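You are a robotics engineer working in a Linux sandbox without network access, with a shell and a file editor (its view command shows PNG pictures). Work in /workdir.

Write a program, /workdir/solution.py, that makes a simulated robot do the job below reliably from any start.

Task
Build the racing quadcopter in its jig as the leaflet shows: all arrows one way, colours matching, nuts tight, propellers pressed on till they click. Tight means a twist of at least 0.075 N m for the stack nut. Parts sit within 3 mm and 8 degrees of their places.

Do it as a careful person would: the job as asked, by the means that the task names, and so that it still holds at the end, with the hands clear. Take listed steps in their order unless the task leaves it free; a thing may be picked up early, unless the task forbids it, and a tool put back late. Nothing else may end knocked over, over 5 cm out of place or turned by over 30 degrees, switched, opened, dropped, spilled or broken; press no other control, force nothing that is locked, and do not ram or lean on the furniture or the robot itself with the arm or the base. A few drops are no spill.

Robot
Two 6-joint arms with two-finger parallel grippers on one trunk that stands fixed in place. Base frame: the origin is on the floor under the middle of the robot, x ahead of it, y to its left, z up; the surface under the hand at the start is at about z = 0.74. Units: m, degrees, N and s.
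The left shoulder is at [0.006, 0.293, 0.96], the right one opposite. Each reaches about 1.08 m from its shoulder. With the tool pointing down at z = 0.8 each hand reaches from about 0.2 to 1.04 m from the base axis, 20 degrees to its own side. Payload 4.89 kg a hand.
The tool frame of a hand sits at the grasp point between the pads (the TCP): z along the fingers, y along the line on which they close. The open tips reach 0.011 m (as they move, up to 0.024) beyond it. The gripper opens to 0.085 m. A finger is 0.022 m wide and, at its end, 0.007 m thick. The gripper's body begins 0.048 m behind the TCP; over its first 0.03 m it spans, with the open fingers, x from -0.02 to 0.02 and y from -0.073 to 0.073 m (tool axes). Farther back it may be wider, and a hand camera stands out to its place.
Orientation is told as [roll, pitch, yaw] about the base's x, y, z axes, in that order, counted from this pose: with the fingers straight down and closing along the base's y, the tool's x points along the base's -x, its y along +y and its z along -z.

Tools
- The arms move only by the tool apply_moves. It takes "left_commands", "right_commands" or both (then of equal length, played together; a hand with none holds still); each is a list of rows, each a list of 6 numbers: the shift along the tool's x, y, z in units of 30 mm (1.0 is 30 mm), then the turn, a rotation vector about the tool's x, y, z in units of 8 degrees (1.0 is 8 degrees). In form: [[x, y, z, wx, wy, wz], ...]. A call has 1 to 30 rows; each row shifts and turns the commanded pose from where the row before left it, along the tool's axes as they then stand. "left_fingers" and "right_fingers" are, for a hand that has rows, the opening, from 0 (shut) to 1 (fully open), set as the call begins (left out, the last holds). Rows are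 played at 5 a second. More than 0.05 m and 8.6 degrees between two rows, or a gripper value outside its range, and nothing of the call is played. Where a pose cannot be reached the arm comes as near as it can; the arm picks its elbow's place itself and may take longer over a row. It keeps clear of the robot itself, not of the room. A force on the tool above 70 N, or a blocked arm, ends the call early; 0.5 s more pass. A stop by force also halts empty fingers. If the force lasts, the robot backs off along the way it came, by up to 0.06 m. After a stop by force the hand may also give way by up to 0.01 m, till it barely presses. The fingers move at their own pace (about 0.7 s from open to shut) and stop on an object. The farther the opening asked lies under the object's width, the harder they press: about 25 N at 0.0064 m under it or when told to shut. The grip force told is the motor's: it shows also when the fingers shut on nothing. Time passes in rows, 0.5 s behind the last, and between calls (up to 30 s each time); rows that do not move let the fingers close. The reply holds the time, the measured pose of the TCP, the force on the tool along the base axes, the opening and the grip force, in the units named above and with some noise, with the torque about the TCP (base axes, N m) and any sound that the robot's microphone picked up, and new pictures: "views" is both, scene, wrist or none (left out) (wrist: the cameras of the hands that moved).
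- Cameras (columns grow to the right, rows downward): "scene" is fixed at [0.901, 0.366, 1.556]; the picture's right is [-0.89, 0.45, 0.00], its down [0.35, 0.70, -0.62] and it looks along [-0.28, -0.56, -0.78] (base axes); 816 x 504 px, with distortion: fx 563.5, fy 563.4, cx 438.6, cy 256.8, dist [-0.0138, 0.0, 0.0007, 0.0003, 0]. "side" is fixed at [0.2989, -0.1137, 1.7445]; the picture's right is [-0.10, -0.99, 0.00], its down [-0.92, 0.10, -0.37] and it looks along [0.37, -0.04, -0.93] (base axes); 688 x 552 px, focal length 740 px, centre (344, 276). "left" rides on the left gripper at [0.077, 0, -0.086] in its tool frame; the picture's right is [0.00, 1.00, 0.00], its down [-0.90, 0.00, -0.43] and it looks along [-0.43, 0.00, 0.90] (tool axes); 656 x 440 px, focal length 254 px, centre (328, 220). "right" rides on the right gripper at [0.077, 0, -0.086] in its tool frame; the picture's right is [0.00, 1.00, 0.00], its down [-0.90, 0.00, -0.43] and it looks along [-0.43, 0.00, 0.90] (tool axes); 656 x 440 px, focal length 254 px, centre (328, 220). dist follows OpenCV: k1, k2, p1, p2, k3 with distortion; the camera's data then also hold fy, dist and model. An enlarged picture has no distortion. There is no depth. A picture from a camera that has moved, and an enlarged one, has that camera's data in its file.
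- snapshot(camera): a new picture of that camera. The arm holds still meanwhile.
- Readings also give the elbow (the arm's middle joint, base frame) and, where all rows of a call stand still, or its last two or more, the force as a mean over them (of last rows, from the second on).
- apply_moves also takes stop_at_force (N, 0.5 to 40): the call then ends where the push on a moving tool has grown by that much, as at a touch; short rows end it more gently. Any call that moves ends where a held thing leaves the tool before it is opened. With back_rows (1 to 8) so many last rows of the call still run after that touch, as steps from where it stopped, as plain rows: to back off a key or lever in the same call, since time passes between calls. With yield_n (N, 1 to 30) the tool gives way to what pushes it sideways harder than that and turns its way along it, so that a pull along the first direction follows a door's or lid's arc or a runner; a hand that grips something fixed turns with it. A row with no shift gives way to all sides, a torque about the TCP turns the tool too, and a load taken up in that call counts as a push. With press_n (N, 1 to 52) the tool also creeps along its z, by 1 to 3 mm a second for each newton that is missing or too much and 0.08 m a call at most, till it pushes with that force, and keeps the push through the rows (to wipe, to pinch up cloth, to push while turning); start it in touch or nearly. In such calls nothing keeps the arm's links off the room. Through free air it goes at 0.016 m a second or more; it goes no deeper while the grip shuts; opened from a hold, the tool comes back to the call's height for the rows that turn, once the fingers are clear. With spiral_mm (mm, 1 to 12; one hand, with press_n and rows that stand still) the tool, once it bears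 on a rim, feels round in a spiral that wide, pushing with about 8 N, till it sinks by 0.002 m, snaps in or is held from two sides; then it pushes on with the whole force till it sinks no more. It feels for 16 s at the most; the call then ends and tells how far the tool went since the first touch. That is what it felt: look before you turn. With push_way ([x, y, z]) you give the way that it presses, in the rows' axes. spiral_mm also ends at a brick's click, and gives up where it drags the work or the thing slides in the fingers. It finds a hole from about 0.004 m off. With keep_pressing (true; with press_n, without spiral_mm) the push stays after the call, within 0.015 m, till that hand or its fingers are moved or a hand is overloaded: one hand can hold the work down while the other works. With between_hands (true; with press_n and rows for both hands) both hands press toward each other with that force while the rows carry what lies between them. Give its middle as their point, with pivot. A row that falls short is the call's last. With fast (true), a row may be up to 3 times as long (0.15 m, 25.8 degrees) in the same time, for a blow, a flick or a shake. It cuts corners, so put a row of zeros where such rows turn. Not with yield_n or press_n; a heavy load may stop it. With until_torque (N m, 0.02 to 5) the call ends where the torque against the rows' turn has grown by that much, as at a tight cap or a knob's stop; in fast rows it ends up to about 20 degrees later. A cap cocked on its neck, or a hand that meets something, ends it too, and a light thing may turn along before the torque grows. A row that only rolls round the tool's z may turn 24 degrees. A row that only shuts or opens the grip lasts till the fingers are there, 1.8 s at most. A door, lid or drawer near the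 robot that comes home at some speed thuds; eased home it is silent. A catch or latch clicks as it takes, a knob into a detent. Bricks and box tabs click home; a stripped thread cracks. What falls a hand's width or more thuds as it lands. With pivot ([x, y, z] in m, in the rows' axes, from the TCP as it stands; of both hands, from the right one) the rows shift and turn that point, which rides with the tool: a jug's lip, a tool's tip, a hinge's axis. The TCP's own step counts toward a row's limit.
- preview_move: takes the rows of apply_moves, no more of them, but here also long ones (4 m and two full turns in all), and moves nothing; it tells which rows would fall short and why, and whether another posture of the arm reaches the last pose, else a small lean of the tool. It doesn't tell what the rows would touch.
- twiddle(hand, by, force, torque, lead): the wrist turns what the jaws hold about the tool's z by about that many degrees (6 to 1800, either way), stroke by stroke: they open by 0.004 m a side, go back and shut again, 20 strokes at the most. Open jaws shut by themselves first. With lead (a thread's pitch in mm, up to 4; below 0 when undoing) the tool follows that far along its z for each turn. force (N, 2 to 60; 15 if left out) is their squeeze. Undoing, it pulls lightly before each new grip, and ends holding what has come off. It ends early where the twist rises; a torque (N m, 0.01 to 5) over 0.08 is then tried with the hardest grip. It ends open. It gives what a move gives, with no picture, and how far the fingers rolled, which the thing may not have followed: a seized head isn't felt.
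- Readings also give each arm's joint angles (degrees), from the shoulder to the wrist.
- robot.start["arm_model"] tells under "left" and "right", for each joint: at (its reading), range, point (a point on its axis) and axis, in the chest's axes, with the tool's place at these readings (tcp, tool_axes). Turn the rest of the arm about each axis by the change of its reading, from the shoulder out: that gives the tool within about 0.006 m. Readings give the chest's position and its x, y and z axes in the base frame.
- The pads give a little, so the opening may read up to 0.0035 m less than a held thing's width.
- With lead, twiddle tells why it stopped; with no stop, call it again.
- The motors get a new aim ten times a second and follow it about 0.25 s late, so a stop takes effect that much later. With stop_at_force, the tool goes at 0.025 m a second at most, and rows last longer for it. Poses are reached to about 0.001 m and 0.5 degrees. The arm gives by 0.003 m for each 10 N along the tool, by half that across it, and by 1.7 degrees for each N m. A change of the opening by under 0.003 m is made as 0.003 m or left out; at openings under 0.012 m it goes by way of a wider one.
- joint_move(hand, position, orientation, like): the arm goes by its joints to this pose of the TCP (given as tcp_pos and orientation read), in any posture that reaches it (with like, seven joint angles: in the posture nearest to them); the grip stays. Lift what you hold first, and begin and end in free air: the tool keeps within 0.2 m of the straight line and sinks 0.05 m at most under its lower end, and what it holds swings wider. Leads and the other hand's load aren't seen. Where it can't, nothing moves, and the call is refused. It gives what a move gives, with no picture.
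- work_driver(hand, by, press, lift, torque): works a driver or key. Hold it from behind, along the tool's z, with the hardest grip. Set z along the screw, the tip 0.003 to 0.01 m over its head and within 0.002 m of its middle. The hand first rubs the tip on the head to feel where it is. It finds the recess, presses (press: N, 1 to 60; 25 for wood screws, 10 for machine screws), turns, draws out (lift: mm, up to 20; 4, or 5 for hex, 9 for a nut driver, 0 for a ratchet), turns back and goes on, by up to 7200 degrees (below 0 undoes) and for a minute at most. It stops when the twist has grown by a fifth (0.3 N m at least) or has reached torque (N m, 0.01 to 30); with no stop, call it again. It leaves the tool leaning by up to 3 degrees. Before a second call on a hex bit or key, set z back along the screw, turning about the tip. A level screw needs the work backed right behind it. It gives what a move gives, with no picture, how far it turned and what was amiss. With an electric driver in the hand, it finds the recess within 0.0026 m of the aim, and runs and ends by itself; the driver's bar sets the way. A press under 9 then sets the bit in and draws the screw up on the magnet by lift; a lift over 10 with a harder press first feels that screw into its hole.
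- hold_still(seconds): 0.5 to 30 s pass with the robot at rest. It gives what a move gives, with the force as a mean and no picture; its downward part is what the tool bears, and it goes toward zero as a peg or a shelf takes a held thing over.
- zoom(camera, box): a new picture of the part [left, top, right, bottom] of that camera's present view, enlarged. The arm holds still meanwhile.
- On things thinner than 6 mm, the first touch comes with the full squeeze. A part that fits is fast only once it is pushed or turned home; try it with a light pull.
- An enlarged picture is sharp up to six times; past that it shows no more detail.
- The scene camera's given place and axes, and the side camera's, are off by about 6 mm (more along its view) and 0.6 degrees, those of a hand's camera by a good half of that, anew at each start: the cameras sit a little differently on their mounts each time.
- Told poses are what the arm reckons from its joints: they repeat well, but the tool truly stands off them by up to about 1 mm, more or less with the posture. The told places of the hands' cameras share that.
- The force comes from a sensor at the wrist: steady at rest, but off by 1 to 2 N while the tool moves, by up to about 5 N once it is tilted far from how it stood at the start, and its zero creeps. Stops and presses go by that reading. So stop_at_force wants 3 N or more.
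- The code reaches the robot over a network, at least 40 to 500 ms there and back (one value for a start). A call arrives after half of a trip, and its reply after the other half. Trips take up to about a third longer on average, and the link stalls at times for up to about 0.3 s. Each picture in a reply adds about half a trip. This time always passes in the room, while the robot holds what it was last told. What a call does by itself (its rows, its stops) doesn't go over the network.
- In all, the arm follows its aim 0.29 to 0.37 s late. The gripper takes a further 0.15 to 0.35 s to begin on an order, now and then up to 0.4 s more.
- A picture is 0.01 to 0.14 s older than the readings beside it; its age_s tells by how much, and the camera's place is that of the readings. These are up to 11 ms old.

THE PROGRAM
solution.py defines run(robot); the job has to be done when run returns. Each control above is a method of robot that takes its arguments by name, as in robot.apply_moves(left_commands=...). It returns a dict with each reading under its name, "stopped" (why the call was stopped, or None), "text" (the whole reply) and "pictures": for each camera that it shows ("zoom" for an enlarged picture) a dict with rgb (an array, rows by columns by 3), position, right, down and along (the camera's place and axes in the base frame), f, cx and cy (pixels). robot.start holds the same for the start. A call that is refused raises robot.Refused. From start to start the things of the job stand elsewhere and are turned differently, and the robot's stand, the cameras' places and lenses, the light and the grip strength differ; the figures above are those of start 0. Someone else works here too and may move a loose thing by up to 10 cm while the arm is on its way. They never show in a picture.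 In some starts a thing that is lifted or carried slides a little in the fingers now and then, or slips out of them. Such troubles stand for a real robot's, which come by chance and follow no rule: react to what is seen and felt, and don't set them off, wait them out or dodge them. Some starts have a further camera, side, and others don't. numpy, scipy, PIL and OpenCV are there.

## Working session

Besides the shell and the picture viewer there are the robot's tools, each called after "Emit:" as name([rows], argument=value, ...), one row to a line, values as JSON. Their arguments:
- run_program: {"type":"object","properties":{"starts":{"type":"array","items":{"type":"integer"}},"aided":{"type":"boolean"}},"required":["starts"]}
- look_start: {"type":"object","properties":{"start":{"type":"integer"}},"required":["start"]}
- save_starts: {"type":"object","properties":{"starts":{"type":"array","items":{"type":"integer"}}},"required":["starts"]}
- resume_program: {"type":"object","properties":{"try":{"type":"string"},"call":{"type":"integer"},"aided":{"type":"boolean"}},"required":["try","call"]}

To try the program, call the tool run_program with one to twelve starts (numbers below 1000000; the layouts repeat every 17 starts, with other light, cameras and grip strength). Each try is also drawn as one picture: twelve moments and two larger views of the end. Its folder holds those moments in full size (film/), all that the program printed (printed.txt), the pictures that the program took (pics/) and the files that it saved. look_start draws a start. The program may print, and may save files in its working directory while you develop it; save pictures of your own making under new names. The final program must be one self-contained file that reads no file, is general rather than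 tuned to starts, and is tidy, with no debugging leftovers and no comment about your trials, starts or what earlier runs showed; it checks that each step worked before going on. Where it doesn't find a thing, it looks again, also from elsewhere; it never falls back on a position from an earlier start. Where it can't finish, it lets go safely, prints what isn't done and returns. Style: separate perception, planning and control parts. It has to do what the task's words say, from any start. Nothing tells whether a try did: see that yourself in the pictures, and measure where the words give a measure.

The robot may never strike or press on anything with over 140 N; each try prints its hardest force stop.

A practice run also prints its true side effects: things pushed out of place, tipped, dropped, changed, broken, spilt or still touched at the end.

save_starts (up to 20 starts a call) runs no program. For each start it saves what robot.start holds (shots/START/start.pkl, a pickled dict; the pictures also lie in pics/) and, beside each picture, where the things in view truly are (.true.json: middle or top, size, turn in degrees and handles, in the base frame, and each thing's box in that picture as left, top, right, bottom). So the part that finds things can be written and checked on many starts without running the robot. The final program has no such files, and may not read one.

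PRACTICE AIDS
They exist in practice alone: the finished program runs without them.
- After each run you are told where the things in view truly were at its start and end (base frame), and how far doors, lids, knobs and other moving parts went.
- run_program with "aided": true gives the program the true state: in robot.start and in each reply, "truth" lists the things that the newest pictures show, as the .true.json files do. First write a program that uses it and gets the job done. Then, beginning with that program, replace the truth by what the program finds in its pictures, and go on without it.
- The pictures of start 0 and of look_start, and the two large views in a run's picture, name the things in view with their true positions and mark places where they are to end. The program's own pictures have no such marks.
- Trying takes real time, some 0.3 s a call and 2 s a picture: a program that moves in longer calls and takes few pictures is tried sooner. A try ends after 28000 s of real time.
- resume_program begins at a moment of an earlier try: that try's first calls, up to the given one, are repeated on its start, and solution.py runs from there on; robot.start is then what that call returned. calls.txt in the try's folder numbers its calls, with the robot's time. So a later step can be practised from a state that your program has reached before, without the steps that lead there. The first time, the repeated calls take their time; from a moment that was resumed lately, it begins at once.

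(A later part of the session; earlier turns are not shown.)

```bash
cd /workdir; cat src/45_room.py src/50_plan.py src/55_plan_stray.py
```

```text
# ======================================================================================
# Perception: the room, with its tall things, its walls and what lies on the table
# ======================================================================================

def tall_points(first, second, table):
    """Points on things well above the table, from two pictures taken side by side."""
    lens = np.array([[first.f, 0, first.centre[0]], [0, first.f, first.centre[1]], [0, 0, 1]])
    between = inverse(first.frame) @ second.frame
    greys = [cv2.cvtColor(view.rgb, cv2.COLOR_RGB2GRAY) for view in (first, second)]
    greys[1] = cv2.warpPerspective(greys[1], lens @ between[:3, :3] @ np.linalg.inv(lens),
                                   greys[1].shape[::-1], borderMode=cv2.BORDER_REPLICATE)
    span = 80
    matcher = cv2.StereoSGBM_create(0, span, 5, 200, 1600, 1, 31, 15, 300, 1)
    padded = [np.pad(grey, ((0, 0), (span, 0)), "edge") for grey in greys]
    shift = matcher.compute(*padded)[:, span:] / 16.0
    light = np.log(cv2.GaussianBlur(greys[0].astype(np.float32), (0, 0), 1.0) + 20.0)
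    rows, columns = np.nonzero((np.abs(np.gradient(light, axis=1)) > 0.035) & (shift > 8.0))
    depth = first.f * between[0, 3] / shift[rows, columns]
    flat = (np.stack([columns, rows], 1) - first.centre) / first.f
    points = apply(first.frame, np.column_stack([flat * depth[:, None], depth]))
    return points[(points[:, 2] > table + 40.0) & (depth < 750.0) & first.shows(points)
                  & second.shows(points)]


def table_edges(view, table):
    """The long lines at which the bare table steps into shade: each an outward normal and offset."""
    light = np.log(view.blurred(0.7).mean(-1) + 10.0)
    slope = np.dstack(np.gradient(light)[::-1])
    sharp = cv2.Canny(*(np.int16(1000 * slope[..., axis]) for axis in (0, 1)), 35, 60,
                      L2gradient=True) > 0
    pixels, darker = np.argwhere(sharp)[:, ::-1], -unit(slope[sharp])
    inside = np.clip(np.round(pixels - 6 * darker), 0, PICTURE_SIZE - 1).astype(int)
    eye = view.frame[:2, 3]
    points = view.on_level(pixels, table)
    outward = (darker * (pixels - view.project([*eye, table]))).sum(1) > 0
    sharp[sharp] = keep = bare_table(view)[inside[:, 1], inside[:, 0]] & outward \
        & view.shows(points) & (np.linalg.norm(points[:, :2] - eye, axis=1) < 1200.0)
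    lines = cv2.HoughLines(sharp.astype(np.uint8), 1.5, math.radians(0.25), 80)
    edges = []
    for rho, theta in [] if lines is None else lines[:30, 0]:
        across = np.array([math.cos(theta), math.sin(theta)])
        chosen = points[keep & (np.abs(pixels @ across - rho) < 1.5) & (np.abs(darker @ across) > 0.9), :2]
        if len(chosen) > 80:
            along, normal = np.linalg.svd(chosen - chosen.mean(0), full_matrices=False)[2]
            normal = normal * np.sign((chosen.mean(0) - eye) @ normal)
            if 10.0 * len(np.unique(chosen @ along // 10.0)) > 300.0:
                edges.append((normal, float(chosen.mean(0) @ normal)))
    return edges


def disc(radius):
    size = 2 * round(radius / Room.CELL) + 1
    return cv2.getStructuringElement(cv2.MORPH_ELLIPSE, (size, size))


def large_patches(mask, area):
    _, labels, sizes, _ = cv2.connectedComponentsWithStats(mask.astype(np.uint8))
    return (labels > 0) & (sizes[labels, cv2.CC_STAT_AREA] * Room.CELL ** 2 > area)


class Room:
    """The known things, the walls, and a map of how high everything else stands."""

    CELL = 3.0
    CORNER, SHAPE = np.array([0.0, -1200.0]), (500, 700)
    STRANGE_HEIGHT = 40.0       # what is allowed for things that are no parts and not tall

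    def __init__(self, table):
        self.table = table
        self.things, self.walls, self.lain = [], [], []
        self.tall = np.zeros(self.SHAPE, np.float32)
        self.strange = np.zeros(self.SHAPE, bool)
        self.seen = np.zeros(self.SHAPE, bool)
        self.places = self.CORNER + self.CELL * np.dstack(np.indices(self.SHAPE))
        self._reliefs, self._heights = {}, {}

    def cells(self, points):
        index = np.round((points[..., :2] - self.CORNER) / self.CELL).astype(int)
        index = np.clip(index, 0, np.array(self.SHAPE) - 1)
        return index[..., 0], index[..., 1]

    def set_relief(self, side, views):
        """Takes in the walls that a hand's pictures show, and the tall things in the first two."""
        points = tall_points(*views[:2], self.table)
        relief = np.zeros(self.SHAPE, np.float32)
        np.maximum.at(relief, self.cells(points), points[:, 2] - self.table)
        relief *= large_patches(cv2.dilate(relief, disc(6)) > 0, 5000.0)
        points = points[relief[self.cells(points)] > 0]
        relief = cv2.dilate(cv2.morphologyEx(relief, cv2.MORPH_CLOSE, disc(30)), disc(9))
        edges = [edge for view in views for edge in table_edges(view, self.table)]
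        walls = [(normal, offset) for normal, offset in edges if offset > 0
                 and np.sum(points[:, :2] @ normal > offset + 20.0) <= 0.02 * len(points)]
        self._reliefs[side] = relief, walls
        self.tall = np.max([relief for relief, _ in self._reliefs.values()], axis=0)
        self.walls = [wall for _, walls in self._reliefs.values() for wall in walls]
        self._heights = {}

    def update(self, views):
        """Takes in what lies on the table as these pictures show it."""
        bare = [bare_table(view) for view in views]
        found = [thing for view, ground in zip(views, bare)
                 for thing in search(view, PARTS, self.table, ground)]
        self.things = [thing for thing in self.things if thing.fixed
                       or not any(view.shows(thing.extent(4.0)).all() for view in views)]
        for thing in sorted(found, key=lambda thing: -thing.merit):
            if not any(old.covers(thing.middle) or thing.covers(old.middle) for old in self.things):
                self.things.append(thing)
                self.lain.append(thing.middle)
        points = np.dstack([self.places, np.full(self.SHAPE, self.table)])
        shown, explained = np.zeros((2, *self.SHAPE), bool)
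        for view, ground in zip(views, bare):
            pixels = view.project(points)
            inside = ((pixels > 0) & (pixels < PICTURE_SIZE - 1)).all(-1)
            inside[inside] = view.shows(points[inside])
            columns, rows = np.round(pixels[inside]).astype(int).T
            explained[inside] |= (ground | silhouettes(view, self.things, 4.0))[rows, columns]
            shown |= inside
        self.strange[shown] = large_patches(shown & ~explained, 70.0)[shown]
        self.seen |= shown
        self._heights = {}

    def among_things(self):
        """Which cells lie between places where things were seen, and so are surely on the table."""
        mask = np.zeros(self.SHAPE, np.uint8)
        rows, columns = self.cells(np.array(self.lain))
        return cv2.fillConvexPoly(mask, cv2.convexHull(np.int32(np.stack([columns, rows], 1))), 1)

    def together_with(self, things):
        """The room as it would be with these things in it as well."""
        room = copy.copy(self)
        room.things = self.things + things
        return room

    def heights(self, margin):
        if margin not in self._heights:
            heights = np.maximum(self.tall, self.strange * np.float32(self.STRANGE_HEIGHT))
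            self._heights[margin] = cv2.dilate(heights, disc(margin))
        return self._heights[margin]

    def headroom(self, points, margin, without=None):
        """How far the points stay above everything that is within margin to their sides."""
        least = (points[:, 2] - self.table - self.heights(margin)[self.cells(points)]).min()
        low = points[points[:, 2] < self.table + 90.0 + least]
        for thing in self.things:
            if thing is not without:
                near = low[np.hypot(*(low[:, :2] - thing.frame[:2, 3]).T) < 150.0 + margin]
                local = apply(inverse(thing.frame), near)
                for solid in thing.kind.solids if len(local) else ():
                    over = local[beside(solid, local) < margin, 2]
                    least = min(least, over.min(initial=np.inf) - solid.top)
        return float(least)

    def wall_gap(self, points):
        return min((offset - (points[:, :2] @ normal).max() for normal, offset in self.walls),
                   default=np.inf)
# ======================================================================================
# Planning: the leaflet's steps, and where a hand looks, grasps and travels
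# ======================================================================================

GRASP_GAP, RELEASE_GAP = 8.0, 6.0       # how much wider than a part the fingers open
WALL_GAP = 20.0
TRAVEL_MARGIN, TRAVEL_HEIGHT = 9.0, 36.0
FREE_VIEW = 9.0                         # the angle from the fingers' way that they hide least
# Ways to take a part that lies awkwardly: how poor each is, the hand's lean, and its offset.
GRASP_VARIANTS = sorted((abs(lean) / 20.0 + np.abs(offset) @ [0.08, 0.3, 0.2], lean, offset)
                        for lean in (0, 10, -10, 20, -20, 30, -30, 40, -40)
                        for offset in ((0, 0, 0), (6, 0, 0), (-6, 0, 0), (0, 2.5, 1.5), (0, -2.5, 1.5),
                                       (0, 0, 3)))

# A part's place, in the axes of the thing that carries it (an index into the seats, or None for
# the jig). Its underside has to come down from the height entry to get there.
Seat = namedtuple("Seat", "kind carrier frame entry")
# The hand's pose in a part's axes, and the turn about the upright at which the part is put down.
Grasp = namedtuple("Grasp", "frame turn")
# The arm that moves a loose part, its hand's pose in the part's axes, and the part's new pose.
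Shift = namedtuple("Shift", "arm frame spot")


def leaflet_seats():
    """Every part's seat, in the order of the leaflet's steps."""
    def on_screws(kind, x, y, z, yaw=0.0):
        return Seat(kind, 0, pose(x, y, z, yaw), SCREW_TOP - z)

    arms = [("red", 45), ("blue", -45), ("red", -135), ("blue", 135)]
    crosswise = [SCREWS[index] for index in (0, 2, 1, 3)]
    return [Seat(BOTTOM_PLATE, None, pose(z=JIG_BED), 6.0),
            *(on_screws(MOTOR_ARM[colour], 0, 0, 2.9, yaw) for colour, yaw in arms),
            on_screws(SPEED_CONTROLLER, 0, 0, 8.2),
            *(on_screws(SLEEVE, x, y, 16.5) for x, y in SCREWS),
            on_screws(FLIGHT_CONTROLLER, 0, 0, 28.7),
            on_screws(TOP_PLATE, 0, 0, 30.8),
            *(on_screws(NUT, x, y, 46.1) for x, y in crosswise),
            *(Seat(PROPELLER[colour], 1 + index, pose(MOTOR_AT, 0, MOTOR_TOP + 1.2, 90),
                   SHAFT_TOP - MOTOR_TOP - 1.2) for index, (colour, _) in enumerate(arms))]


def finished_model(seats, jig):
    """All parts as they will stand when the job is done."""
    things = []
    for seat in seats:
        carrier = jig if seat.carrier is None else things[seat.carrier]
        things.append(Thing(seat.kind, carrier.frame @ seat.frame, fixed=True))
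    return things


def body_points(arm, frame, opening):
    return np.concatenate([apply(frame, hand_skin(round(opening))), arm.links(frame)])


def spacing(room, arm, frame, opening, without=None):
    """How well the hand fits in at this pose: the room to its sides (mm), or zero."""
    if not arm.reaches(frame, 12.0):
        return 0.0
    points = body_points(arm, frame, opening)
    if room.wall_gap(points) < WALL_GAP:
        return 0.0
    return next((margin for margin in (6.0, 4.0, 2.5, 1.2)
                 if room.headroom(points, margin, without) > 0.3), 0.0)


def route(room, arm, start, goal, points):
    """Poses from start to goal that lift the points, given in the hand's axes, over what is between."""
    frames = [start, *arm.path(start, goal, 30.0)]
    lowest = []
    for frame in frames:
        body = np.concatenate([apply(frame, points), arm.links(frame)])
        lowest.append(frame[2, 3] + max(TRAVEL_MARGIN - room.headroom(body, TRAVEL_MARGIN),
                                        room.table + TRAVEL_HEIGHT - body[:, 2].min()))
    return [raised(frame, max(0.0, max(lowest[max(index - 1, 0):index + 2]) - frame[2, 3]))
            for index, frame in enumerate(frames)]


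def eye_pose(eye, target, yaw):
    """The hand's pose with its camera at eye and the target in the free part of its picture."""
    ahead, _, down = apply(inverse(pose(*eye, yaw)), target)
    lean = FREE_VIEW - math.degrees(math.atan2(ahead, -down))
    return pose(*eye, yaw) @ leaning(lean) @ pose(*-CAMERA[:3, 3])


def is_open(room, arm, frame):
    """Whether the arm reaches this pose and has plenty of room there."""
    points = body_points(arm, frame, FULL_OPENING)
    return arm.reaches(frame, 12.0) and room.wall_gap(points) > 2 * WALL_GAP \
        and room.headroom(points, 24.0) > 24.0


def viewpoint(room, arm, target, offset):
    """A pose with the camera looking at the target from as near to the offset as there is room for."""
    eye = np.add(target, offset)
    home = np.array([520.0, 0.6 * arm.base[1], room.table + 450.0])
    frames = (eye_pose(eye + share * (home - eye), target, 0.0) for share in np.linspace(0, 1, 21))
    return next((frame for frame in frames if is_open(room, arm, frame)), eye_pose(home, target, 0.0))


def grasp_frame(grip, turn, lean=0.0, offset=(0.0, 0.0, 0.0)):
    height = max(grip.height, 11.0 * abs(math.sin(math.radians(lean))) + 1.0)
    return pose(grip.x, 0.0, height, turn) @ pose(*offset) @ leaning(lean) \
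        @ pose(z=tip_depth(grip.width))


def plan_fitting(room, arm, thing, spot, place):
    """The best upright grasp with which a part can be taken from a spot and fitted, or None."""
    grip, symmetry = thing.kind.grip, thing.kind.symmetry
    takes, puts = {}, {}
    for turn in grip.turns:
        take, put = spot @ grasp_frame(grip, turn), place @ grasp_frame(grip, turn)
        view_distance = apart(put @ CAMERA, place)
        if view_distance < 135.0:
            takes[turn] = (spacing(room, arm, take, grip.width + GRASP_GAP, thing), arm.roll(take))
            puts[turn] = (spacing(room, arm, put, grip.width + RELEASE_GAP, thing), arm.roll(put),
                          view_distance)
    options = [(math.log(takes[a][0] * puts[b][0]) - puts[b][2] / 150.0
                - (abs(takes[a][1] - puts[b][1]) + abs(puts[b][1])) / 600.0, a, b)
               for a in takes for b in puts
               if takes[a][0] and puts[b][0] and (not symmetry or (a - b) % symmetry == 0)]
    if not options:
        return None
    _, a, b = max(options)
    return Grasp(grasp_frame(grip, a), b - a)


def open_places(room, arm, near):
    """Places on the bare table within the arm's easy reach, the nearest to a point first."""
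    clear = cv2.erode((room.seen & ~room.strange).astype(np.uint8), disc(45)) & room.among_things()
    places = room.places[::6, ::6][clear[::6, ::6] > 0]
    for x, y in sorted(places, key=lambda place: np.hypot(*(place - near[:2]))):
        upright = pose(x, y, room.table + 30.0)
        if arm.spare(upright) > 30.0 and room.wall_gap(arm.links(upright)) > 2 * WALL_GAP:
            yield x, y


def free_spots(room, arm, thing):
    """Poses on the table at which a part would have room all round."""
    for x, y in open_places(room, arm, thing.middle):
        for turn in (0, 45, -45, 90, -90) if thing.kind.symmetry else (0,):
            spot = pose(x, y, room.table, yaw_of(thing.frame) + turn) @ pose(-thing.kind.grip.x)
            if room.headroom(apply(spot, thing.kind.surface[0][:300]), 22.0, thing) > -0.5:
                yield spot


def any_grasps(room, arms, thing):
    """The ways in which a part can be taken at all, the best first: each an arm and a hand's pose."""
    grip = thing.kind.grip
    grasps = []
    for cost, lean, offset in GRASP_VARIANTS:
        if grasps and cost - math.log(6.0) > min(grasp[0] for grasp in grasps) + 0.3:
            break
        for arm in arms:
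            for turn in grip.turns:
                frame = grasp_frame(grip, turn, lean, offset)
                room_there = spacing(room, arm, thing.frame @ frame, grip.width + GRASP_GAP, thing)
                if room_there:
                    grasps.append((cost + (arm is not arms[0]) * 0.6 - math.log(room_there)
                                   + abs(arm.roll(thing.frame @ frame)) / 400.0, arm, frame))
    return [grasp[1:] for grasp in sorted(grasps, key=lambda grasp: grasp[0])]


def plan_shift(room, fitter, thing, grasps, place):
    """How to move a part, by one of the grasps, to a spot from which the fitter can fit it."""
    for spot in free_spots(room, fitter, thing) if grasps else ():
        if plan_fitting(room, fitter, thing, spot, place):
            for arm, frame in grasps[:6]:
                if spacing(room, arm, spot @ frame, thing.kind.grip.width + GRASP_GAP, thing) >= 4.0:
                    return Shift(arm, frame, spot)
    return None
# ======================================================================================
# Planning: taking up a stray part, one that lies anyhow, and standing it on the table
# ======================================================================================

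STEEPEST_PINCH = 62.0
SETTING_LEANS = np.array([leaning(lean) for lean in range(-76, 77, 4)])
# How far the finger tips pass the middle of a hold, and the pads stand aside: each with how poor it is.
PINCH_DEPTHS = ((8.0, 0.0), (5.0, 0.15), (3.0, 0.45), (1.0, 1.3))
PINCH_ASIDES = ((0.0, 0.0), (4.5, 0.2), (-4.5, 0.2), (7.5, 0.5), (-7.5, 0.5))

# The hand's pose in a stray's axes, the width between the pads, and how wide they open before.
Pinch = namedtuple("Pinch", "frame width opening")


def slant(frames):
    """How far a part in these poses is from standing upright."""
    return np.degrees(np.arccos(np.clip(frames[..., 2, 2], -1, 1)))


def lowest(points):
    """How low points in a hand's axes come, for each of the hand's leans."""
    return (SETTING_LEANS[:, 2, :3] @ points.T).min(1)


def pinch_options(thing):
    """The pinches of a stray that come from above, each with how poor it is, the best first."""
    options = []
    for hold in thing.kind.holds:
        hand_low = lowest(hand_skin(round(hold.width))) - 1.5
        off_middle = 0.02 * np.hypot(*(hold.frame[:2, 3] - [thing.kind.grip.x, 0.0]))
        for lean in range(-180, 180, 10):
            turned = hold.frame @ leaning(lean)
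            tilt, roll = tilt_of(thing.frame @ turned), abs((thing.frame @ turned)[2, 1])
            if tilt > STEEPEST_PINCH:
                continue
            part_low = lowest(apply(inverse(turned), thing.kind.surface[0][:500]))
            left = slant(SETTING_LEANS @ inverse(turned))
            for (beyond, shallow), (aside, askew) in itertools.product(PINCH_DEPTHS, PINCH_ASIDES):
                offset = [aside, 0.0, tip_depth(hold.width) - beyond]
                least = left[SETTING_LEANS[:, 2, :3] @ offset + hand_low > part_low].min(initial=999.0)
                options.append((max(least - 8.0, 0.0) / 14.0 + (tilt / 50.0) ** 2 + roll + off_middle
                                + shallow + askew, hold, turned @ pose(*offset)))
    return sorted((option for option in options if option[0] < 30.0), key=lambda option: option[0])


def drawn_back(hand, distance):
    """A hand's pose drawn back along its pads, as steeply upward as that can be."""
    return hand @ pose(*distance * unit(hand[2, :3] * [1.0, 0.0, 1.0]))


def plan_pinch(room, arm, thing, spurned):
    """The best way to take a stray, or None. It keeps away from the spurned poses of the hand."""
    def passes_part(hands, opening):
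        return all(thing.kind.shape(apply(inverse(thing.frame) @ hand, hand_skin(round(opening)))).min()
                   > 0.8 for hand in hands)

    best, least = None, np.inf
    for cost, hold, frame in pinch_options(thing):
        if cost > least:
            break
        way = [drawn_back(thing.frame @ frame, distance) for distance in (0.0, 12.0, 28.0)]
        if any(np.abs(step_of(inverse(other) @ way[0])).max() < 12.0 for other in spurned) \
                or apply(way[0], hand_skin(round(hold.width)))[:, 2].min() < room.table + 0.8 \
                or not passes_part(way[:1], hold.width + 4.0):
            continue
        for gap, narrow in ((16.0, 0.0), (10.0, 0.3), (6.0, 0.9)):
            opening = hold.width + gap
            if cost + narrow < least and passes_part(way, opening):
                room_there = spacing(room, arm, way[0], opening)
                total = cost + narrow + math.log(6.0 / max(room_there, 1e-9))
                if room_there and total < least and all(spacing(room, arm, hand, opening)
                                                        for hand in way[1:]):
                    best, least = Pinch(frame, hold.width, opening), total
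    return best


def plan_setting(room, arm, thing, pinch):
    """The hand's pose in which a pinched stray meets a free part of the table, as upright as can be."""
    held = inverse(pinch.frame)
    points = apply(held, thing.kind.surface[0])
    middle = (points.min(0) + points.max(0)) / 2
    lifts, left = -lowest(points), slant(SETTING_LEANS @ held)
    possible = np.flatnonzero(lifts + lowest(hand_skin(round(pinch.width))) > 1.0)
    for margin in (45.0, 20.0):
        patch_of_table = spiral(150) * (np.linalg.norm(points - middle, axis=1).max() + margin)
        places = (place for place in open_places(room, arm, thing.middle)
                  if room.headroom(patch_of_table + [*place, room.table], 9.0) > -0.5)
        places = list(itertools.islice(places, 0, 100, 10))
        for index in possible[np.argsort(left[possible])]:
            turned = pose(*-apply(SETTING_LEANS[index], middle)[:2]) @ SETTING_LEANS[index]
            for (x, y), roll in itertools.product(places, (0, 155, -155, 30, -30, 130, -130)):
                hand = pose(x, y, room.table + lifts[index], arm.heading(pose(x, y)) + roll) @ turned
                if spacing(room, arm, hand, pinch.opening) >= 4.0:
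                    return hand
    return None
```

```bash
cd /workdir; cat src/60_hand.py src/70_scout.py src/75_rescue.py
```

```text
# ======================================================================================
# Control: moving a hand and taking its pictures
# ======================================================================================

class Trouble(Exception):
    """The job cannot go on."""


class Slip(Exception):
    """A part has left the fingers."""


# A part in the fingers, its pose in the hand's axes, and its width between the pads.
Load = namedtuple("Load", "thing frame width")


class Link:
    """The robot and its latest readings."""

    def __init__(self, robot):
        self.robot = robot
        self.readings = dict(robot.start)

    def call(self, name, **arguments):
        try:
            reply = getattr(self.robot, name)(**arguments)
        except self.robot.Refused as refusal:
            raise Trouble(f"{name} was refused: {refusal}") from refusal
        self.readings.update(reply)
        return reply


class Hand:
    """One hand. Its pose has z up along the fingers and its camera on the side of -x."""

    def __init__(self, link, side, room):
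        self.link, self.side, self.room = link, side, room
        self.arm = Arm(link.readings["arm_model"][side], link.readings["chest position"])
        self.aim = self.pose
        self.load = None
        self.correction = np.eye(4)
        self.table_tint = None

    def reading(self, name):
        return self.link.readings[f"{self.side}_{name}"]

    @property
    def pose(self):
        result = pose(*(1000.0 * np.asarray(self.reading("tcp_pos"))))
        result[:3, :3] = Rotation.from_euler("xyz", self.reading("orientation"), True).as_matrix()
        return result

    @property
    def width(self):
        return 1000.0 * self.reading("grip_width")

    def play(self, steps, opening=None, **options):
        """Plays steps, given in the hand's axes, as one call."""
        options[f"{self.side}_commands"] = [(step * ROW_UNITS).tolist() for step in steps]
        if opening is not None:
            options[f"{self.side}_fingers"] = float(np.clip(opening / FULL_OPENING, 0.0, 1.0))
        reply = self.link.call("apply_moves", **options)
        for step in steps:
            self.aim = self.aim @ nudge(step)
        error = step_of(inverse(self.aim) @ self.pose)
        self.aim = self.aim @ nudge(error if reply["stopped"] or np.abs(error).max() > 1.5 else error / 2)
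        self.check_load(reply)
        return reply

    def check_load(self, reply):
        if self.load and (self.width < 0.5 * self.load.width
                          or "left the tool" in (reply["stopped"] or "")):
            thing, frame, _ = self.load
            thing.frame, self.load = self.pose @ frame, None
            raise Slip(thing)

    def move(self, *goals, opening=None, stride=40.0, **options):
        """Goes through the goals in straight lines. Returns why it was stopped, or None."""
        steps, last = [], self.aim
        for goal in goals:
            for point in self.arm.path(last, goal, stride):
                steps.append(step_of(inverse(last) @ point))
                last = point
        for first in range(0, len(steps), MOST_ROWS):
            reply = self.play(steps[first:first + MOST_ROWS], opening, **options)
            opening = None
            if reply["stopped"]:
                return reply["stopped"]
        return None

    def travel(self, goal, opening=None):
        """Rises, crosses over whatever is in the way, and sinks to the goal."""
        points = hand_skin(round(max(self.width, opening or 0.0)))
        if self.load:
            points = np.concatenate([points, apply(self.load.frame, self.load.thing.kind.surface[0])])
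        way = route(self.room, self.arm, self.aim, goal, points)
        if way[0][2, 3] > self.aim[2, 3] + 3.0:
            self.move(way[0], stride=20.0)
        stopped = self.move(*way[1:], opening=opening)
        if not stopped and way[-1][2, 3] > goal[2, 3] + 0.5:
            stopped = self.move(goal, stride=20.0)
        if stopped:
            raise Trouble(f"the {self.side} arm was stopped on its way: {stopped}")

    def settle(self, goal, point):
        """Comes down to the goal until a point, given in the hand's axes, is well over its place."""
        for attempt in range(4):
            self.move(*([raised(goal, 4.0)] if attempt else []), goal, stride=10.0)
            if np.hypot(*(apply(self.pose, point) - apply(goal, point))[:2]) < 0.45:
                return

    def lower(self, goal, force):
        """Sinks to the goal unless it meets that much force first. Tells whether it did."""
        return bool(self.move(goal, stride=4.0, stop_at_force=force))

    def set_fingers(self, opening):
        self.play([np.zeros(6)] * 4, opening)

    def look(self, points=None):
        """A picture, enlarged as far as still shows all the points."""
        width, height = PICTURE_SIZE
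        box = [0.0, 0.0, float(width), float(height)]
        if points is not None:
            seen = apply(inverse(self.pose @ CAMERA @ self.correction), points)
            pixels = FOCAL_LENGTH * seen[:, :2] / np.maximum(seen[:, 2:], 10.0) + PICTURE_SIZE / 2
            low, high = np.clip([pixels.min(0), pixels.max(0)], 0, PICTURE_SIZE)
            half = PICTURE_SIZE / 2 * np.clip(((high - low) / PICTURE_SIZE).max(), 1 / 6, 1)
            middle = np.clip((low + high) / 2, half, PICTURE_SIZE - half)
            box = [float(edge) for edge in (*(middle - half), *(middle + half))]
        if box[2] - box[0] > 0.95 * width:
            picture = self.link.call("snapshot", camera=self.side)["pictures"][self.side]
        else:
            picture = self.link.call("zoom", camera=self.side, box=box)["pictures"]["zoom"]
        return View(picture, self.pose[:3, 3], self.correction, self.width, self.table_tint)
# ======================================================================================
# Control: getting to know the table
# ======================================================================================

NOMINAL_TABLE = 740.0
TILE_ROWS, TILE_COLUMNS = (400.0, 600.0, 800.0, 1000.0), (-620.0, -300.0, 20.0, 320.0)
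TILE_HALF, TILE_HEIGHT = (145.0, 215.0), 420.0
WATCH_OFFSETS = ((50.0, 160.0, 280.0), (-170.0, 0.0, 280.0), (50.0, -160.0, 280.0))


class Scout:
    """Looks over the table with both hands, one at a time, and keeps the room up to date."""

    def __init__(self, link):
        self.room = Room(NOMINAL_TABLE)
        self.right, self.left = (Hand(link, side, self.room) for side in ("right", "left"))
        self.jig = None

    def rest_pose(self, hand):
        return pose(400.0, hand.arm.base[1], self.room.table + 360.0)

    def park(self, hand):
        if np.linalg.norm(hand.aim[:3, 3] - self.rest_pose(hand)[:3, 3]) > 10.0:
            hand.travel(self.rest_pose(hand), FULL_OPENING)

    def use(self, hand):
        """Makes room for a hand by parking the other."""
        self.park(self.left if hand is self.right else self.right)
        return hand

    def begin(self):
        for hand in (self.left, self.right):
            hand.move(raised(hand.aim, max(0.0, self.rest_pose(hand)[2, 3] - hand.aim[2, 3])))
        wide = self.map_relief(self.use(self.right), 560.0, -330.0)
        self.find_jig()
        self.feel_height()
        self.calibrate_camera(self.right, wide)
        views = self.tile_views(self.right, 0.0)
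        self.calibrate_camera(self.left, self.map_relief(self.use(self.left), 620.0, 200.0))
        self.room.update(views + self.tile_views(self.left, 0.0))

    def map_relief(self, hand, x, y):
        """Looks for tall things and walls round a point. Returns the wide pictures that it took."""
        table = self.room.table
        frame = eye_pose((x, y, table + 450.0), (x + 340.0, y, table + 120.0), 0.0)
        views = []
        for aside in (-20.0, 20.0):
            hand.move(frame @ pose(y=aside), opening=FULL_OPENING)
            views.append(hand.look())
        hand.move(eye_pose((x, y, table + TILE_HEIGHT), (x, y, table), 0.0))
        views.append(hand.look())
        hand.table_tint = commonest_tint([hand.look(self.tile(x, y, 250.0, 300.0))])
        for view in views:
            view.table_tint = hand.table_tint
        self.room.set_relief(hand.side, views)
        return views

    def tile(self, x, y, half_x, half_y):
        return [(x + i * half_x, y + j * half_y, self.room.table) for i, j in CORNERS]

    def look_down(self, hand, x, y, half, height):
        hand.travel(viewpoint(self.room, hand.arm, (x, y, self.room.table), (0.0, 0.0, height)),
                    FULL_OPENING)
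        return hand.look(self.tile(x, y, *half))

    def find_jig(self):
        for x, y in ((650, -200), (650, -400), (650, 0), (500, -200), (800, -200), (500, -400), (500, 0)):
            view = self.look_down(self.right, x, y, (220.0, 300.0), 450.0)
            found = search(view, [JIG], self.room.table, bare_table(view))
            self.jig = max(found, key=lambda thing: thing.merit, default=None)
            if self.jig and self.jig.merit > 0.8:
                self.jig.fixed = True
                self.room.things.append(self.jig)
                return
        raise Trouble("the jig was not found")

    def feel_height(self):
        """Touches the jig's bed, which tells how high the table stands in the arm's reckoning."""
        hand, reach = self.right, JIG_BED + tip_depth(0.0)
        touch = pose(*self.jig.frame[:3, 3]) @ pose(z=reach)
        hand.travel(raised(touch, 25.0), 0.0)
        if not hand.lower(raised(touch, -20.0), 4.0):
            raise Trouble("the jig's bed was not felt")
        self.room.table = hand.pose[2, 3] - reach
        self.jig.frame = levelled(self.jig.frame, self.room.table)

    def calibrate_camera(self, hand, wide):
        """Finds where the hand's camera truly sits, and maps its wide pictures anew with that."""
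        middle, heading = raised(self.jig.frame, 15.0)[:3, 3], hand.arm.heading(self.jig.frame)
        views = []
        for yaw, lean in ((-140, 0), (-70, -20), (0, 15), (70, -20), (140, 0)):
            frames = (pose(*middle, heading) @ leaning(-back) @ pose(yaw=yaw) @ leaning(share * lean)
                      @ pose(17.0, 0.0, height)
                      for back in (0, 12, 24, 36) for height in (155.0, 200.0) for share in (1.0, 0.4))
            frame = next((frame for frame in frames if is_open(self.room, hand.arm, frame)), None)
            if frame is not None:
                hand.travel(frame, FULL_OPENING)
                views.append(hand.look(self.jig.extent()))
        correction, jig_frame, share = calibrate(views, self.jig.frame)
        note("CALIB", hand.side, f"{len(views)} {share:.2f} {np.round(step_of(correction), 2).tolist()} {f6(jig_frame)}")
        if len(views) < 3 or share < 0.7:
            raise Trouble(f"the {hand.side} camera could not be calibrated on the jig")
        hand.correction = correction
        for view in wide:
            view.frame = view.hand @ CAMERA @ correction
        self.room.set_relief(hand.side, wide)
        note("WALLS", hand.side, sorted({(round(math.degrees(math.atan2(a[1], a[0]))), round(o)) for a, o in self.room.walls}))
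        if hand is self.right:
            self.jig.frame = jig_frame

    def tile_views(self, hand, shift):
        """Pictures of that half of the table which is on the hand's side."""
        views = []
        for index, y in enumerate(TILE_COLUMNS[:2] if hand is self.right else TILE_COLUMNS[2:]):
            for x in TILE_ROWS[::-1] if index else TILE_ROWS:
                middle = np.array([[x - shift, y - 1.5 * shift]])
                if self.room.wall_gap(middle) > -60.0:
                    views.append(self.look_down(hand, *middle[0], TILE_HALF, TILE_HEIGHT))
        return views

    def survey(self, shift):
        self.room.update([view for hand in (self.left, self.right)
                          for view in self.tile_views(self.use(hand), shift)])

    def watch(self, point, half):
        """Three pictures, from three sides, of what lies within half of a point on the table."""
        hand, views = self.use(self.right), []
        middle = np.array([point[0], point[1], self.room.table + 20.0])
        for offset in WATCH_OFFSETS:
            hand.travel(viewpoint(self.room, hand.arm, middle, offset), FULL_OPENING)
            views.append(hand.look(middle + [(half * a, half * b, 0.0) for a, b in CORNERS]))
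        return views

    def look_around(self, hand, point):
        """Looks anew at what lies within a hand's breadth or so of a point."""
        self.room.update([self.look_down(hand, point[0] + ahead, point[1], (135.0, 200.0), 300.0)
                          for ahead in (-60.0, 60.0)])
# ======================================================================================
# Control: bringing a stray part back onto the table, the right way up
# ======================================================================================

class Rescuer:
    """Finds a part that has fallen, takes it up as it lies and stands it on the table."""

    def __init__(self, scout):
        self.scout, self.room, self.hand = scout, scout.room, scout.right

    def pinch(self, thing, pinch):
        """Closes the fingers on a stray. Tells whether they hold it."""
        hand, goal = self.hand, thing.frame @ pinch.frame
        top = apply(thing.frame, thing.kind.surface[0])[:, 2].max()
        rise = max(top + 6.0 - apply(goal, hand_skin(round(pinch.opening)))[:, 2].min(), 12.0)
        above = drawn_back(goal, rise / math.hypot(goal[2, 0], goal[2, 2]))
        hand.travel(raised(above, 30.0), pinch.opening)
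        hand.move(above, stride=15.0)
        hand.lower(goal, 4.0)
        if np.abs(step_of(inverse(goal) @ hand.pose)).max() < 3.0:
            hand.set_fingers(0.0)
            if -4.5 < hand.width - pinch.width < 3.0:
                hand.load = Load(thing, inverse(hand.pose) @ thing.frame, pinch.width)
                return True
            hand.set_fingers(pinch.opening)
        hand.move(above, stride=15.0)
        return False

    def set_down(self, setting, opening):
        hand, thing = self.hand, self.hand.load.thing
        hand.travel(raised(setting, 12.0))
        hand.lower(raised(setting, -5.0), 4.0)
        thing.frame, hand.load = hand.pose @ hand.load.frame, None
        hand.set_fingers(opening)
        hand.move(hand.aim @ pose(z=45.0), stride=15.0)
        hand.move(raised(hand.aim, 60.0))
```

```bash
cd /workdir; cat src/80_build.py; cat dev/trace.py dev/lib.py dev/tr.sh
```

```text
# ======================================================================================
# Control: taking the parts and fitting them
# ======================================================================================

SURE_SHARE = 0.7            # of an outline that has to meet edges for a part to count as seen
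SURE_MERIT = 0.76
FINE_REACHES = (2.0, 1.2, 0.8, 0.5, 0.4)
NUT_TORQUE, NUT_PITCH, NUT_TRAVEL = 0.1, 0.8, 4.6
PRESS_FORCE = 26.0


class Builder:
    """Fills the seats one after the other."""

    def __init__(self, link):
        self.link = link
        self.scout = Scout(link)
        self.room, self.hand = self.scout.room, self.scout.right
        self.seats = leaflet_seats()
        self.fitted = {}

    def build(self):
        self.scout.begin()
        self.clear_way()
        for index in range(len(self.seats)):
            self.fill(index)

    def carrier(self, seat):
        return self.scout.jig if seat.carrier is None else self.fitted[seat.carrier]

    def place(self, seat):
        return self.carrier(seat).frame @ seat.frame

    def blinds(self, without):
        """The boxes of all things but one, as far as they may hide that one."""
        things = [thing for thing in self.room.things if thing.fixed and thing.kind is not JIG]
        boxes = [blind for thing in things if thing is not without
                 for blind in blinds_of(thing.kind, thing.frame)]
        load = self.hand.load
        return boxes + (blinds_of(load.thing.kind, self.hand.pose @ load.frame) if load else [])

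    def fill(self, index):
        seat = self.seats[index]
        for _ in range(12):
            try:
                turn = self.fetch(seat)
                if turn is None:
                    continue
                thing = self.put_on(seat, turn)
            except Slip as slip:
                thing = slip.args[0]
            if self.sits(thing, seat):
                self.fitted[index] = thing
                return
            self.scout.look_around(self.hand, thing.middle)
        raise Trouble(f"the {seat.kind.name} could not be fitted")

    def candidates(self, kind):
        """The loose parts of a kind, the surest and nearest first."""
        for shift in (None, 70.0, 0.0):
            if shift is not None:
                self.scout.survey(shift)
            things = [thing for thing in self.room.things if thing.kind is kind and not thing.fixed]
            if things:
                sure = min(SURE_MERIT, max(thing.merit for thing in things))
                return sorted((thing for thing in things if thing.merit >= sure),
                              key=lambda thing: apart(thing.frame, self.scout.jig.frame))
        raise Trouble(f"no {kind.name} was found")

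    def fetch(self, seat):
        """Takes a part for the seat, and tells the turn at which to put it on.

        Tells None where it first had to look again or to move a part within reach."""
        things, place = self.candidates(seat.kind), self.place(seat)
        for thing in things:
            grasp = plan_fitting(self.room, self.hand.arm, thing, thing.frame, place)
            if grasp:
                return grasp.turn if self.take(self.scout.use(self.hand), thing, grasp.frame) else None
        if any(self.shift(thing, self.room, place) for thing in things):
            return None
        raise Trouble(f"no way was found to take a {seat.kind.name}")

    def shift(self, thing, later, place):
        """Moves a part to where it can be taken in the room as it will be. Tells whether it tried."""
        hands = {hand.arm: hand for hand in (self.hand, self.scout.left)}
        plan = plan_shift(later, self.hand.arm, thing, any_grasps(self.room, list(hands), thing), place)
        if plan:
            hand = self.scout.use(hands[plan.arm])
            note("SHIFT", thing.kind.name, f"{hand.side} {f6(thing.frame)} {f6(plan.frame)} {f6(plan.spot)}")
            if self.take(hand, thing, plan.frame):
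                self.put_down(hand, plan.spot)
        return plan is not None

    def clear_way(self):
        """Moves those parts away from the jig that the parts before them would shut in."""
        model = finished_model(self.seats, self.scout.jig)
        for thing in [thing for thing in self.room.things if not thing.fixed]:
            last = max(index for index, seat in enumerate(self.seats) if seat.kind is thing.kind)
            later = self.room.together_with(model[:last])
            if apart(thing.frame, self.scout.jig.frame) < 220.0 and thing in self.room.things \
                    and thing.merit > SURE_MERIT and not any_grasps(later, [self.hand.arm], thing):
                try:
                    self.shift(thing, later, model[last].frame)
                except Slip as slip:
                    self.scout.look_around(self.hand, slip.args[0].middle)

    def confirm(self, hand, thing):
        """Measures a loose part from close by. Tells whether it is as the plan took it to be."""
        kind, planned = thing.kind, thing.frame
        view = hand.look(thing.extent(12.0))
        fit = refine([view], kind.outline, planned, [5, 5, 0.05, 0, 0, 5 if kind.symmetry else 0],
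                     (7.0, 5.0, 3.0, *FINE_REACHES), about=(kind.grip.x, 0, 0))
        note("CONFIRM", kind.name, inverse(planned) @ fit.frame, fit)
        if fit.share < SURE_SHARE:
            self.room.things.remove(thing)
            self.scout.look_around(hand, thing.middle)
            return False
        thing.frame, thing.merit = fit.frame, 1.0
        thing.tint = (thing.tint + paint_of(view, kind, fit.frame)) / 2
        if kind in MOTOR_ARM.values():
            thing.kind = min(MOTOR_ARM.values(), key=lambda twin: paint_error(thing.tint, twin.colour))
        return thing.kind is kind

    def take(self, hand, thing, grasp):
        """Closes the fingers on a loose part. Tells whether they hold it."""
        grip = thing.kind.grip
        hand.travel(raised(thing.frame @ grasp, 55.0), grip.width + GRASP_GAP)
        if not self.confirm(hand, thing):
            return False
        goal = thing.frame @ grasp
        hand.move(raised(goal, core_of(thing.kind)[0].top + 4.0 if thing.kind is not BOTTOM_PLATE else 22.0),
                  stride=20.0)
        hand.lower(goal, 5.0)
        if hand.pose[2, 3] < goal[2, 3] + 2.0:
            hand.set_fingers(0.0)
            if -4.5 < hand.width - grip.width < 2.0:
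                self.room.things.remove(thing)
                held = inverse(hand.pose) @ thing.frame
                hand.load = Load(thing, pose(y=-apply(held, [grip.x, 0.0, 0.0])[1]) @ held, grip.width)
                turn = 2.0 if thing.kind.symmetry else 0.0
                self.measure_load(hand, hand.look(thing.extent(5.0)), [1.5, 1.5, 0.05, 0, 0, turn])
                return True
            hand.set_fingers(grip.width + GRASP_GAP)
        hand.move(raised(hand.aim, 40.0))
        self.scout.look_around(hand, thing.middle)
        return False

    def measure_load(self, hand, view, spread, reaches=FINE_REACHES):
        thing, frame, _ = hand.load
        fit = refine([view], thing.kind.outline, view.hand @ frame, spread, reaches,
                     about=(thing.kind.grip.x, 0.0, thing.kind.grip.height + 4.0))
        note("HELD", thing.kind.name, inverse(view.hand @ frame) @ fit.frame, fit)
        if fit.share > 0.5:
            hand.load = hand.load._replace(frame=inverse(view.hand) @ fit.frame)

    def let_go(self, hand, thing):
        """Opens the fingers and lifts them off the part."""
        if hand.load:
            thing.frame, hand.load = hand.pose @ hand.load.frame, None
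        hand.set_fingers(max(hand.width, thing.kind.grip.width + RELEASE_GAP))
        hand.move(raised(hand.aim, 55.0), stride=15.0)

    def put_down(self, hand, spot):
        thing, goal = hand.load.thing, spot @ inverse(hand.load.frame)
        hand.travel(raised(goal, 12.0))
        hand.lower(raised(goal, -3.0), 4.0)
        self.let_go(hand, thing)
        thing.frame = levelled(thing.frame, self.room.table)
        self.room.things.append(thing)

    def measure_carrier(self, view, seat):
        carrier = self.carrier(seat)
        fit = refine([view], carrier.kind.outline, carrier.frame, [1, 1, 0.3, 0, 0, 0.7], FINE_REACHES,
                     self.blinds(carrier), about=seat.frame[:3, 3])
        note("TARGET", carrier.kind.name, inverse(carrier.frame @ seat.frame) @ fit.frame @ seat.frame, fit)
        if fit.share > 0.5:
            carrier.frame = fit.frame

    def surroundings(self, seat):
        """Points that a picture should take in for the seat's carrier to be measured."""
        if seat.carrier == 0:
            return apply(self.carrier(seat).frame, [(x, y, z) for x, y in SCREWS for z in (35.0, 56.0)])
        if seat.carrier is None:
            return apply(self.place(seat), [(60.0 * a, 35.0 * b, 0.0) for a, b in CORNERS])
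        return apply(self.place(seat), [(17.0 * a, 17.0 * b, 0.0) for a, b in CORNERS])

    def put_on(self, seat, turn):
        """Brings the part in the hand onto its seat, makes it fast and lets go."""
        hand, kind, thing = self.hand, seat.kind, self.hand.load.thing

        def goal():
            return self.place(seat) @ pose(yaw=turn) @ inverse(hand.load.frame)

        for attempt in range(4):
            hover = raised(goal(), seat.entry + 14.0)
            if attempt:
                hand.move(raised(hand.aim, hover[2, 3] - hand.aim[2, 3]), stride=8.0)
            else:
                hand.travel(hover)
            held = extent_of(kind, hand.pose @ hand.load.frame, 2.0)
            view = hand.look(np.concatenate([held, self.surroundings(seat)]))
            turns = [1.0, 2.0, 1.0] if kind.symmetry else [0, 0, 0]
            self.measure_load(hand, view, [0.3, 0.3, 4.0, *turns], (5.0, 3.0, *FINE_REACHES))
            self.measure_carrier(view, seat)
            hole = (28.3, 0.0, 0.0) if kind in MOTOR_ARM.values() else (0.0, 0.0, 0.0)
            hand.settle(raised(goal(), seat.entry + 3.0), apply(hand.load.frame, hole))
            hand.lower(raised(goal(), -3.0), 4.0 if kind is NUT else 8.0)
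            short = hand.pose[2, 3] - goal()[2, 3]
            note("DEPTH", kind.name, inverse(goal()) @ hand.pose)
            if short < (NUT_TRAVEL + 1.0 if kind is NUT else 2.5):
                if kind is NUT:
                    self.tighten(self.place(seat))
                elif kind in PROPELLER.values():
                    self.press_home()
                self.let_go(hand, thing)
                return thing
        raise Trouble(f"the {kind.name} does not go onto its seat")

    def tighten(self, place):
        hand = self.hand
        hand.load.thing.frame, hand.load = place, None
        for _ in range(6):
            reply = self.link.call("twiddle", hand=hand.side, by=720, force=15, torque=NUT_TORQUE,
                                   lead=NUT_PITCH)
            hand.aim = hand.pose
            if "torque" in (reply["stopped"] or ""):
                return
            hand.move(pose(*place[:2, 3], hand.aim[2, 3], yaw_of(hand.aim)))
        raise Trouble("a stack nut does not get tight")

    def press_home(self):
        hand = self.hand
        reply = hand.play([np.zeros(6)] * 8, press_n=PRESS_FORCE)
        hand.play([np.array([0, 0, 0.3 * PRESS_FORCE, 0, 0, 0])])
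        hand.aim = hand.pose
        if "heard" not in reply["text"]:
            raise Trouble("a propeller did not click")

    def sits(self, thing, seat):
        """Whether the picture shows the part on its seat."""
        kind, place = seat.kind, self.place(seat)
        if kind.symmetry == 180:
            place = place @ pose(yaw=180 * round(yaw_of(inverse(place) @ thing.frame) / 180))
        view = self.hand.look(np.concatenate([extent_of(kind, place, 6.0), self.surroundings(seat)]))
        spread = [1, 1, 2, 1, 1, 1.5] if kind.symmetry else [0.3, 0.3, 3, 0, 0, 0]
        fit = refine([view], kind.outline, place, spread, (3.0, *FINE_REACHES), about=(kind.grip.x, 0, 0))
        note("SEAT", kind.name, inverse(place) @ fit.frame, fit)
        if fit.share < 0.5 or np.abs(step_of(inverse(place) @ fit.frame)).max() > 2.5:
            return False
        thing.frame, thing.fixed = levelled(fit.frame, place[2, 3]), True
        self.room.things.append(thing)
        return True


def run(robot):
    builder = Builder(Link(robot))
    try:
        builder.build()
    except Trouble as trouble:
        print(f"Not finished: {trouble}.")
    builder.scout.park(builder.hand)
import pickle as _pk, time as _tm, os as _os
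_TF=open('trace.txt','w')
def _tr(*a): print(*a,file=_TF,flush=True)
_LOG=[]; _call=Link.call; _H={}; _hi=Hand.__init__
def _hinit(self,link,side,room): _hi(self,link,side,room); _H[side]=self
Hand.__init__=_hinit
_X=0; _N=[0]
def _traced(self,name,**a):
    r=_call(self,name,**a); _N[0]+=1
    h='left' if ('left_commands' in a or a.get('camera')=='left' or a.get('hand')=='left') else 'right'
    if name in('zoom','snapshot'):
        p=list(r['pictures'].values())[0]
        _LOG.append(dict(n=_N[0],side=h,pic={k:v for k,v in p.items() if k!='rgb'},png=cv2.imencode('.png',p['rgb'])[1],width=_H[h].width,correction=_H[h].correction.copy(),table_tint=_H[h].table_tint,read={k:v for k,v in self.readings.items() if k not in('pictures','arm_model','text')}))
        _tr(f'  #{_N[0]} pic{len(_LOG)-1} {h} f={p["f"]}')
    else:
        H=_H[h]; P=H.pose
        std=('time','left_','right_','chest','left joints','right joints')
        extra=[l for l in r['text'].splitlines() if not l.startswith(std)]
        o={k:v for k,v in a.items() if not k.endswith('commands')}
        _tr(f'  #{_N[0]} t={r.get("time")} {name[:5]} {h[0]} {len(a.get(h+"_commands",[]))} {({k:(round(v,3) if isinstance(v,float) else v) for k,v in o.items()}) or ""} p={np.round(P[:3,3],1).tolist()} o={H.reading("orientation")} F={H.reading("contact_force")} w={H.width:.1f} g={H.reading("grasp_force")}',*([x[:110] for x in extra]))
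    return r
Link.call=_traced
def _save(): _pk.dump(_LOG,open('log.pkl','wb'))
def f6(F): return np.round([*F[:3,3],yaw_of(F),*step_of(F@pose(yaw=-yaw_of(F)))[3:5]],2).tolist()
def note(tag,name,F=None,fit=None):
    _tr(tag,name,f6(F) if isinstance(F,np.ndarray) and F.shape==(4,4) else F,*([f'share {fit.share:.2f}',np.round(fit.deviation,2).tolist()] if fit else []))
_run=run
def run(robot):
    t0=_tm.time()
    try: _run(robot)
    finally: _save(); _tr('real',round(_tm.time()-t0))
"""exec(open('dev/lib.py').read()) gives the whole library plus picture helpers."""
import glob as _g, pickle, json, sys, time
for _f in sorted(_g.glob('/workdir/src/*.py')): exec(compile(open(_f).read(),_f,'exec'))
np.set_printoptions(suppress=True,linewidth=170,precision=2)
def f6(F): return np.round([*F[:3,3],yaw_of(F),*step_of(F@pose(yaw=-yaw_of(F)))[3:5]],2).tolist()
def gam(im,g=.6): return (255*(im/255.)**g).astype('u1')
def mont(ims,n,path='/tmp/m.png',scale=1):
    ims=[cv2.resize(i,None,fx=scale,fy=scale,interpolation=cv2.INTER_AREA) if scale!=1 else i for i in ims]; h=max(i.shape[0] for i in ims); w=max(i.shape[1] for i in ims)
    ims=[np.pad(i,((0,h-i.shape[0]),(0,w-i.shape[1]),(0,0))) for i in ims]
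    while len(ims)%n: ims.append(ims[0]*0)
    cv2.imwrite(path,np.vstack([np.hstack(ims[i:i+n]) for i in range(0,len(ims),n)])[:,:,::-1])
def loadlog(run):
    L=pickle.load(open((_g.glob(f'/workdir/runs/{run}/log.pkl')+_g.glob(f'/workdir/runs/{run}*/log.pkl'))[0],'rb'))
    for l in L:
        if 'png' in l: l['pic']['rgb']=cv2.imdecode(l['png'],1)
    return L
def view_of(l,corr=None):
    s=l.get('side','right')
    return View(l['pic'],1000*np.array(l['read'][s+'_tcp_pos']),l.get('correction',np.eye(4)) if corr is None else corr,1000*l['read'][s+'_grip_width'],l.get('table_tint'))
def draw(view,outline,F,im=None,col=(0,255,0),blinds=()):
    if im is None: im=gam(view.rgb,.7)
    e=outline.seen(view,F,blinds)
    for u in view.project(apply(F,e.points)):
        i,j=int(round(u[1])),int(round(u[0])); im[i:i+2,j]=col; im[i,j:j+2]=col
    return im
def ortho(v,F,hx,hy,res,grid=10):
    X,Y=np.meshgrid(np.arange(-hx,hx,res),np.arange(hy,-hy,-res))
    uv=v.project(apply(F,np.stack([X,Y,X*0],-1))).astype('f4')
    im=gam(cv2.remap(v.rgb,uv,None,cv2.INTER_LINEAR),.7)
    if grid:
        o=im.copy()
        for x in np.arange(-(hx//grid)*grid,hx,grid): o[:,min(int(round((x+hx)/res)),o.shape[1]-1)]=(255,255,0) if x==0 else (0,255,255)
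        for y in np.arange(-(hy//grid)*grid,hy,grid): o[min(int(round((hy-y)/res)),o.shape[0]-1)]=(255,255,0) if y==0 else (0,255,255)
        im=(0.7*im+0.3*o).astype('u1')
    return im
def truth(n):
    out=[]
    for f in _g.glob(f'/workdir/shots/{n%17}/**/*.true.json',recursive=True):
        for t in json.load(open(f))['things']:
            if not any(o['name']==t['name'] and o['centre']==t['centre'] for o in out): out.append(t)
    return out
def note(*a): pass
#!/bin/bash
# tr.sh RUN_START FROM TO : compact trace between call numbers
awk -v a=$2 -v b=$3 '/^  #/{n=substr($1,2)+0} n>=a&&n<=b' /workdir/runs/$1/trace.txt | sed -e "s/'right_fingers'/rf/;s/'left_fingers'/lf/;s/'stop_at_force'/saf/;s/ apply / /;s/stopped in row \([0-9]*\) ([a-z]* hand): the force on the tool changed.*/TOUCH\1/;s/, /,/g;s/\(share [0-9.]*\) \[.*/\1/;s/ g=[0-9.]*//" | cut -c1-${4:-170}
```

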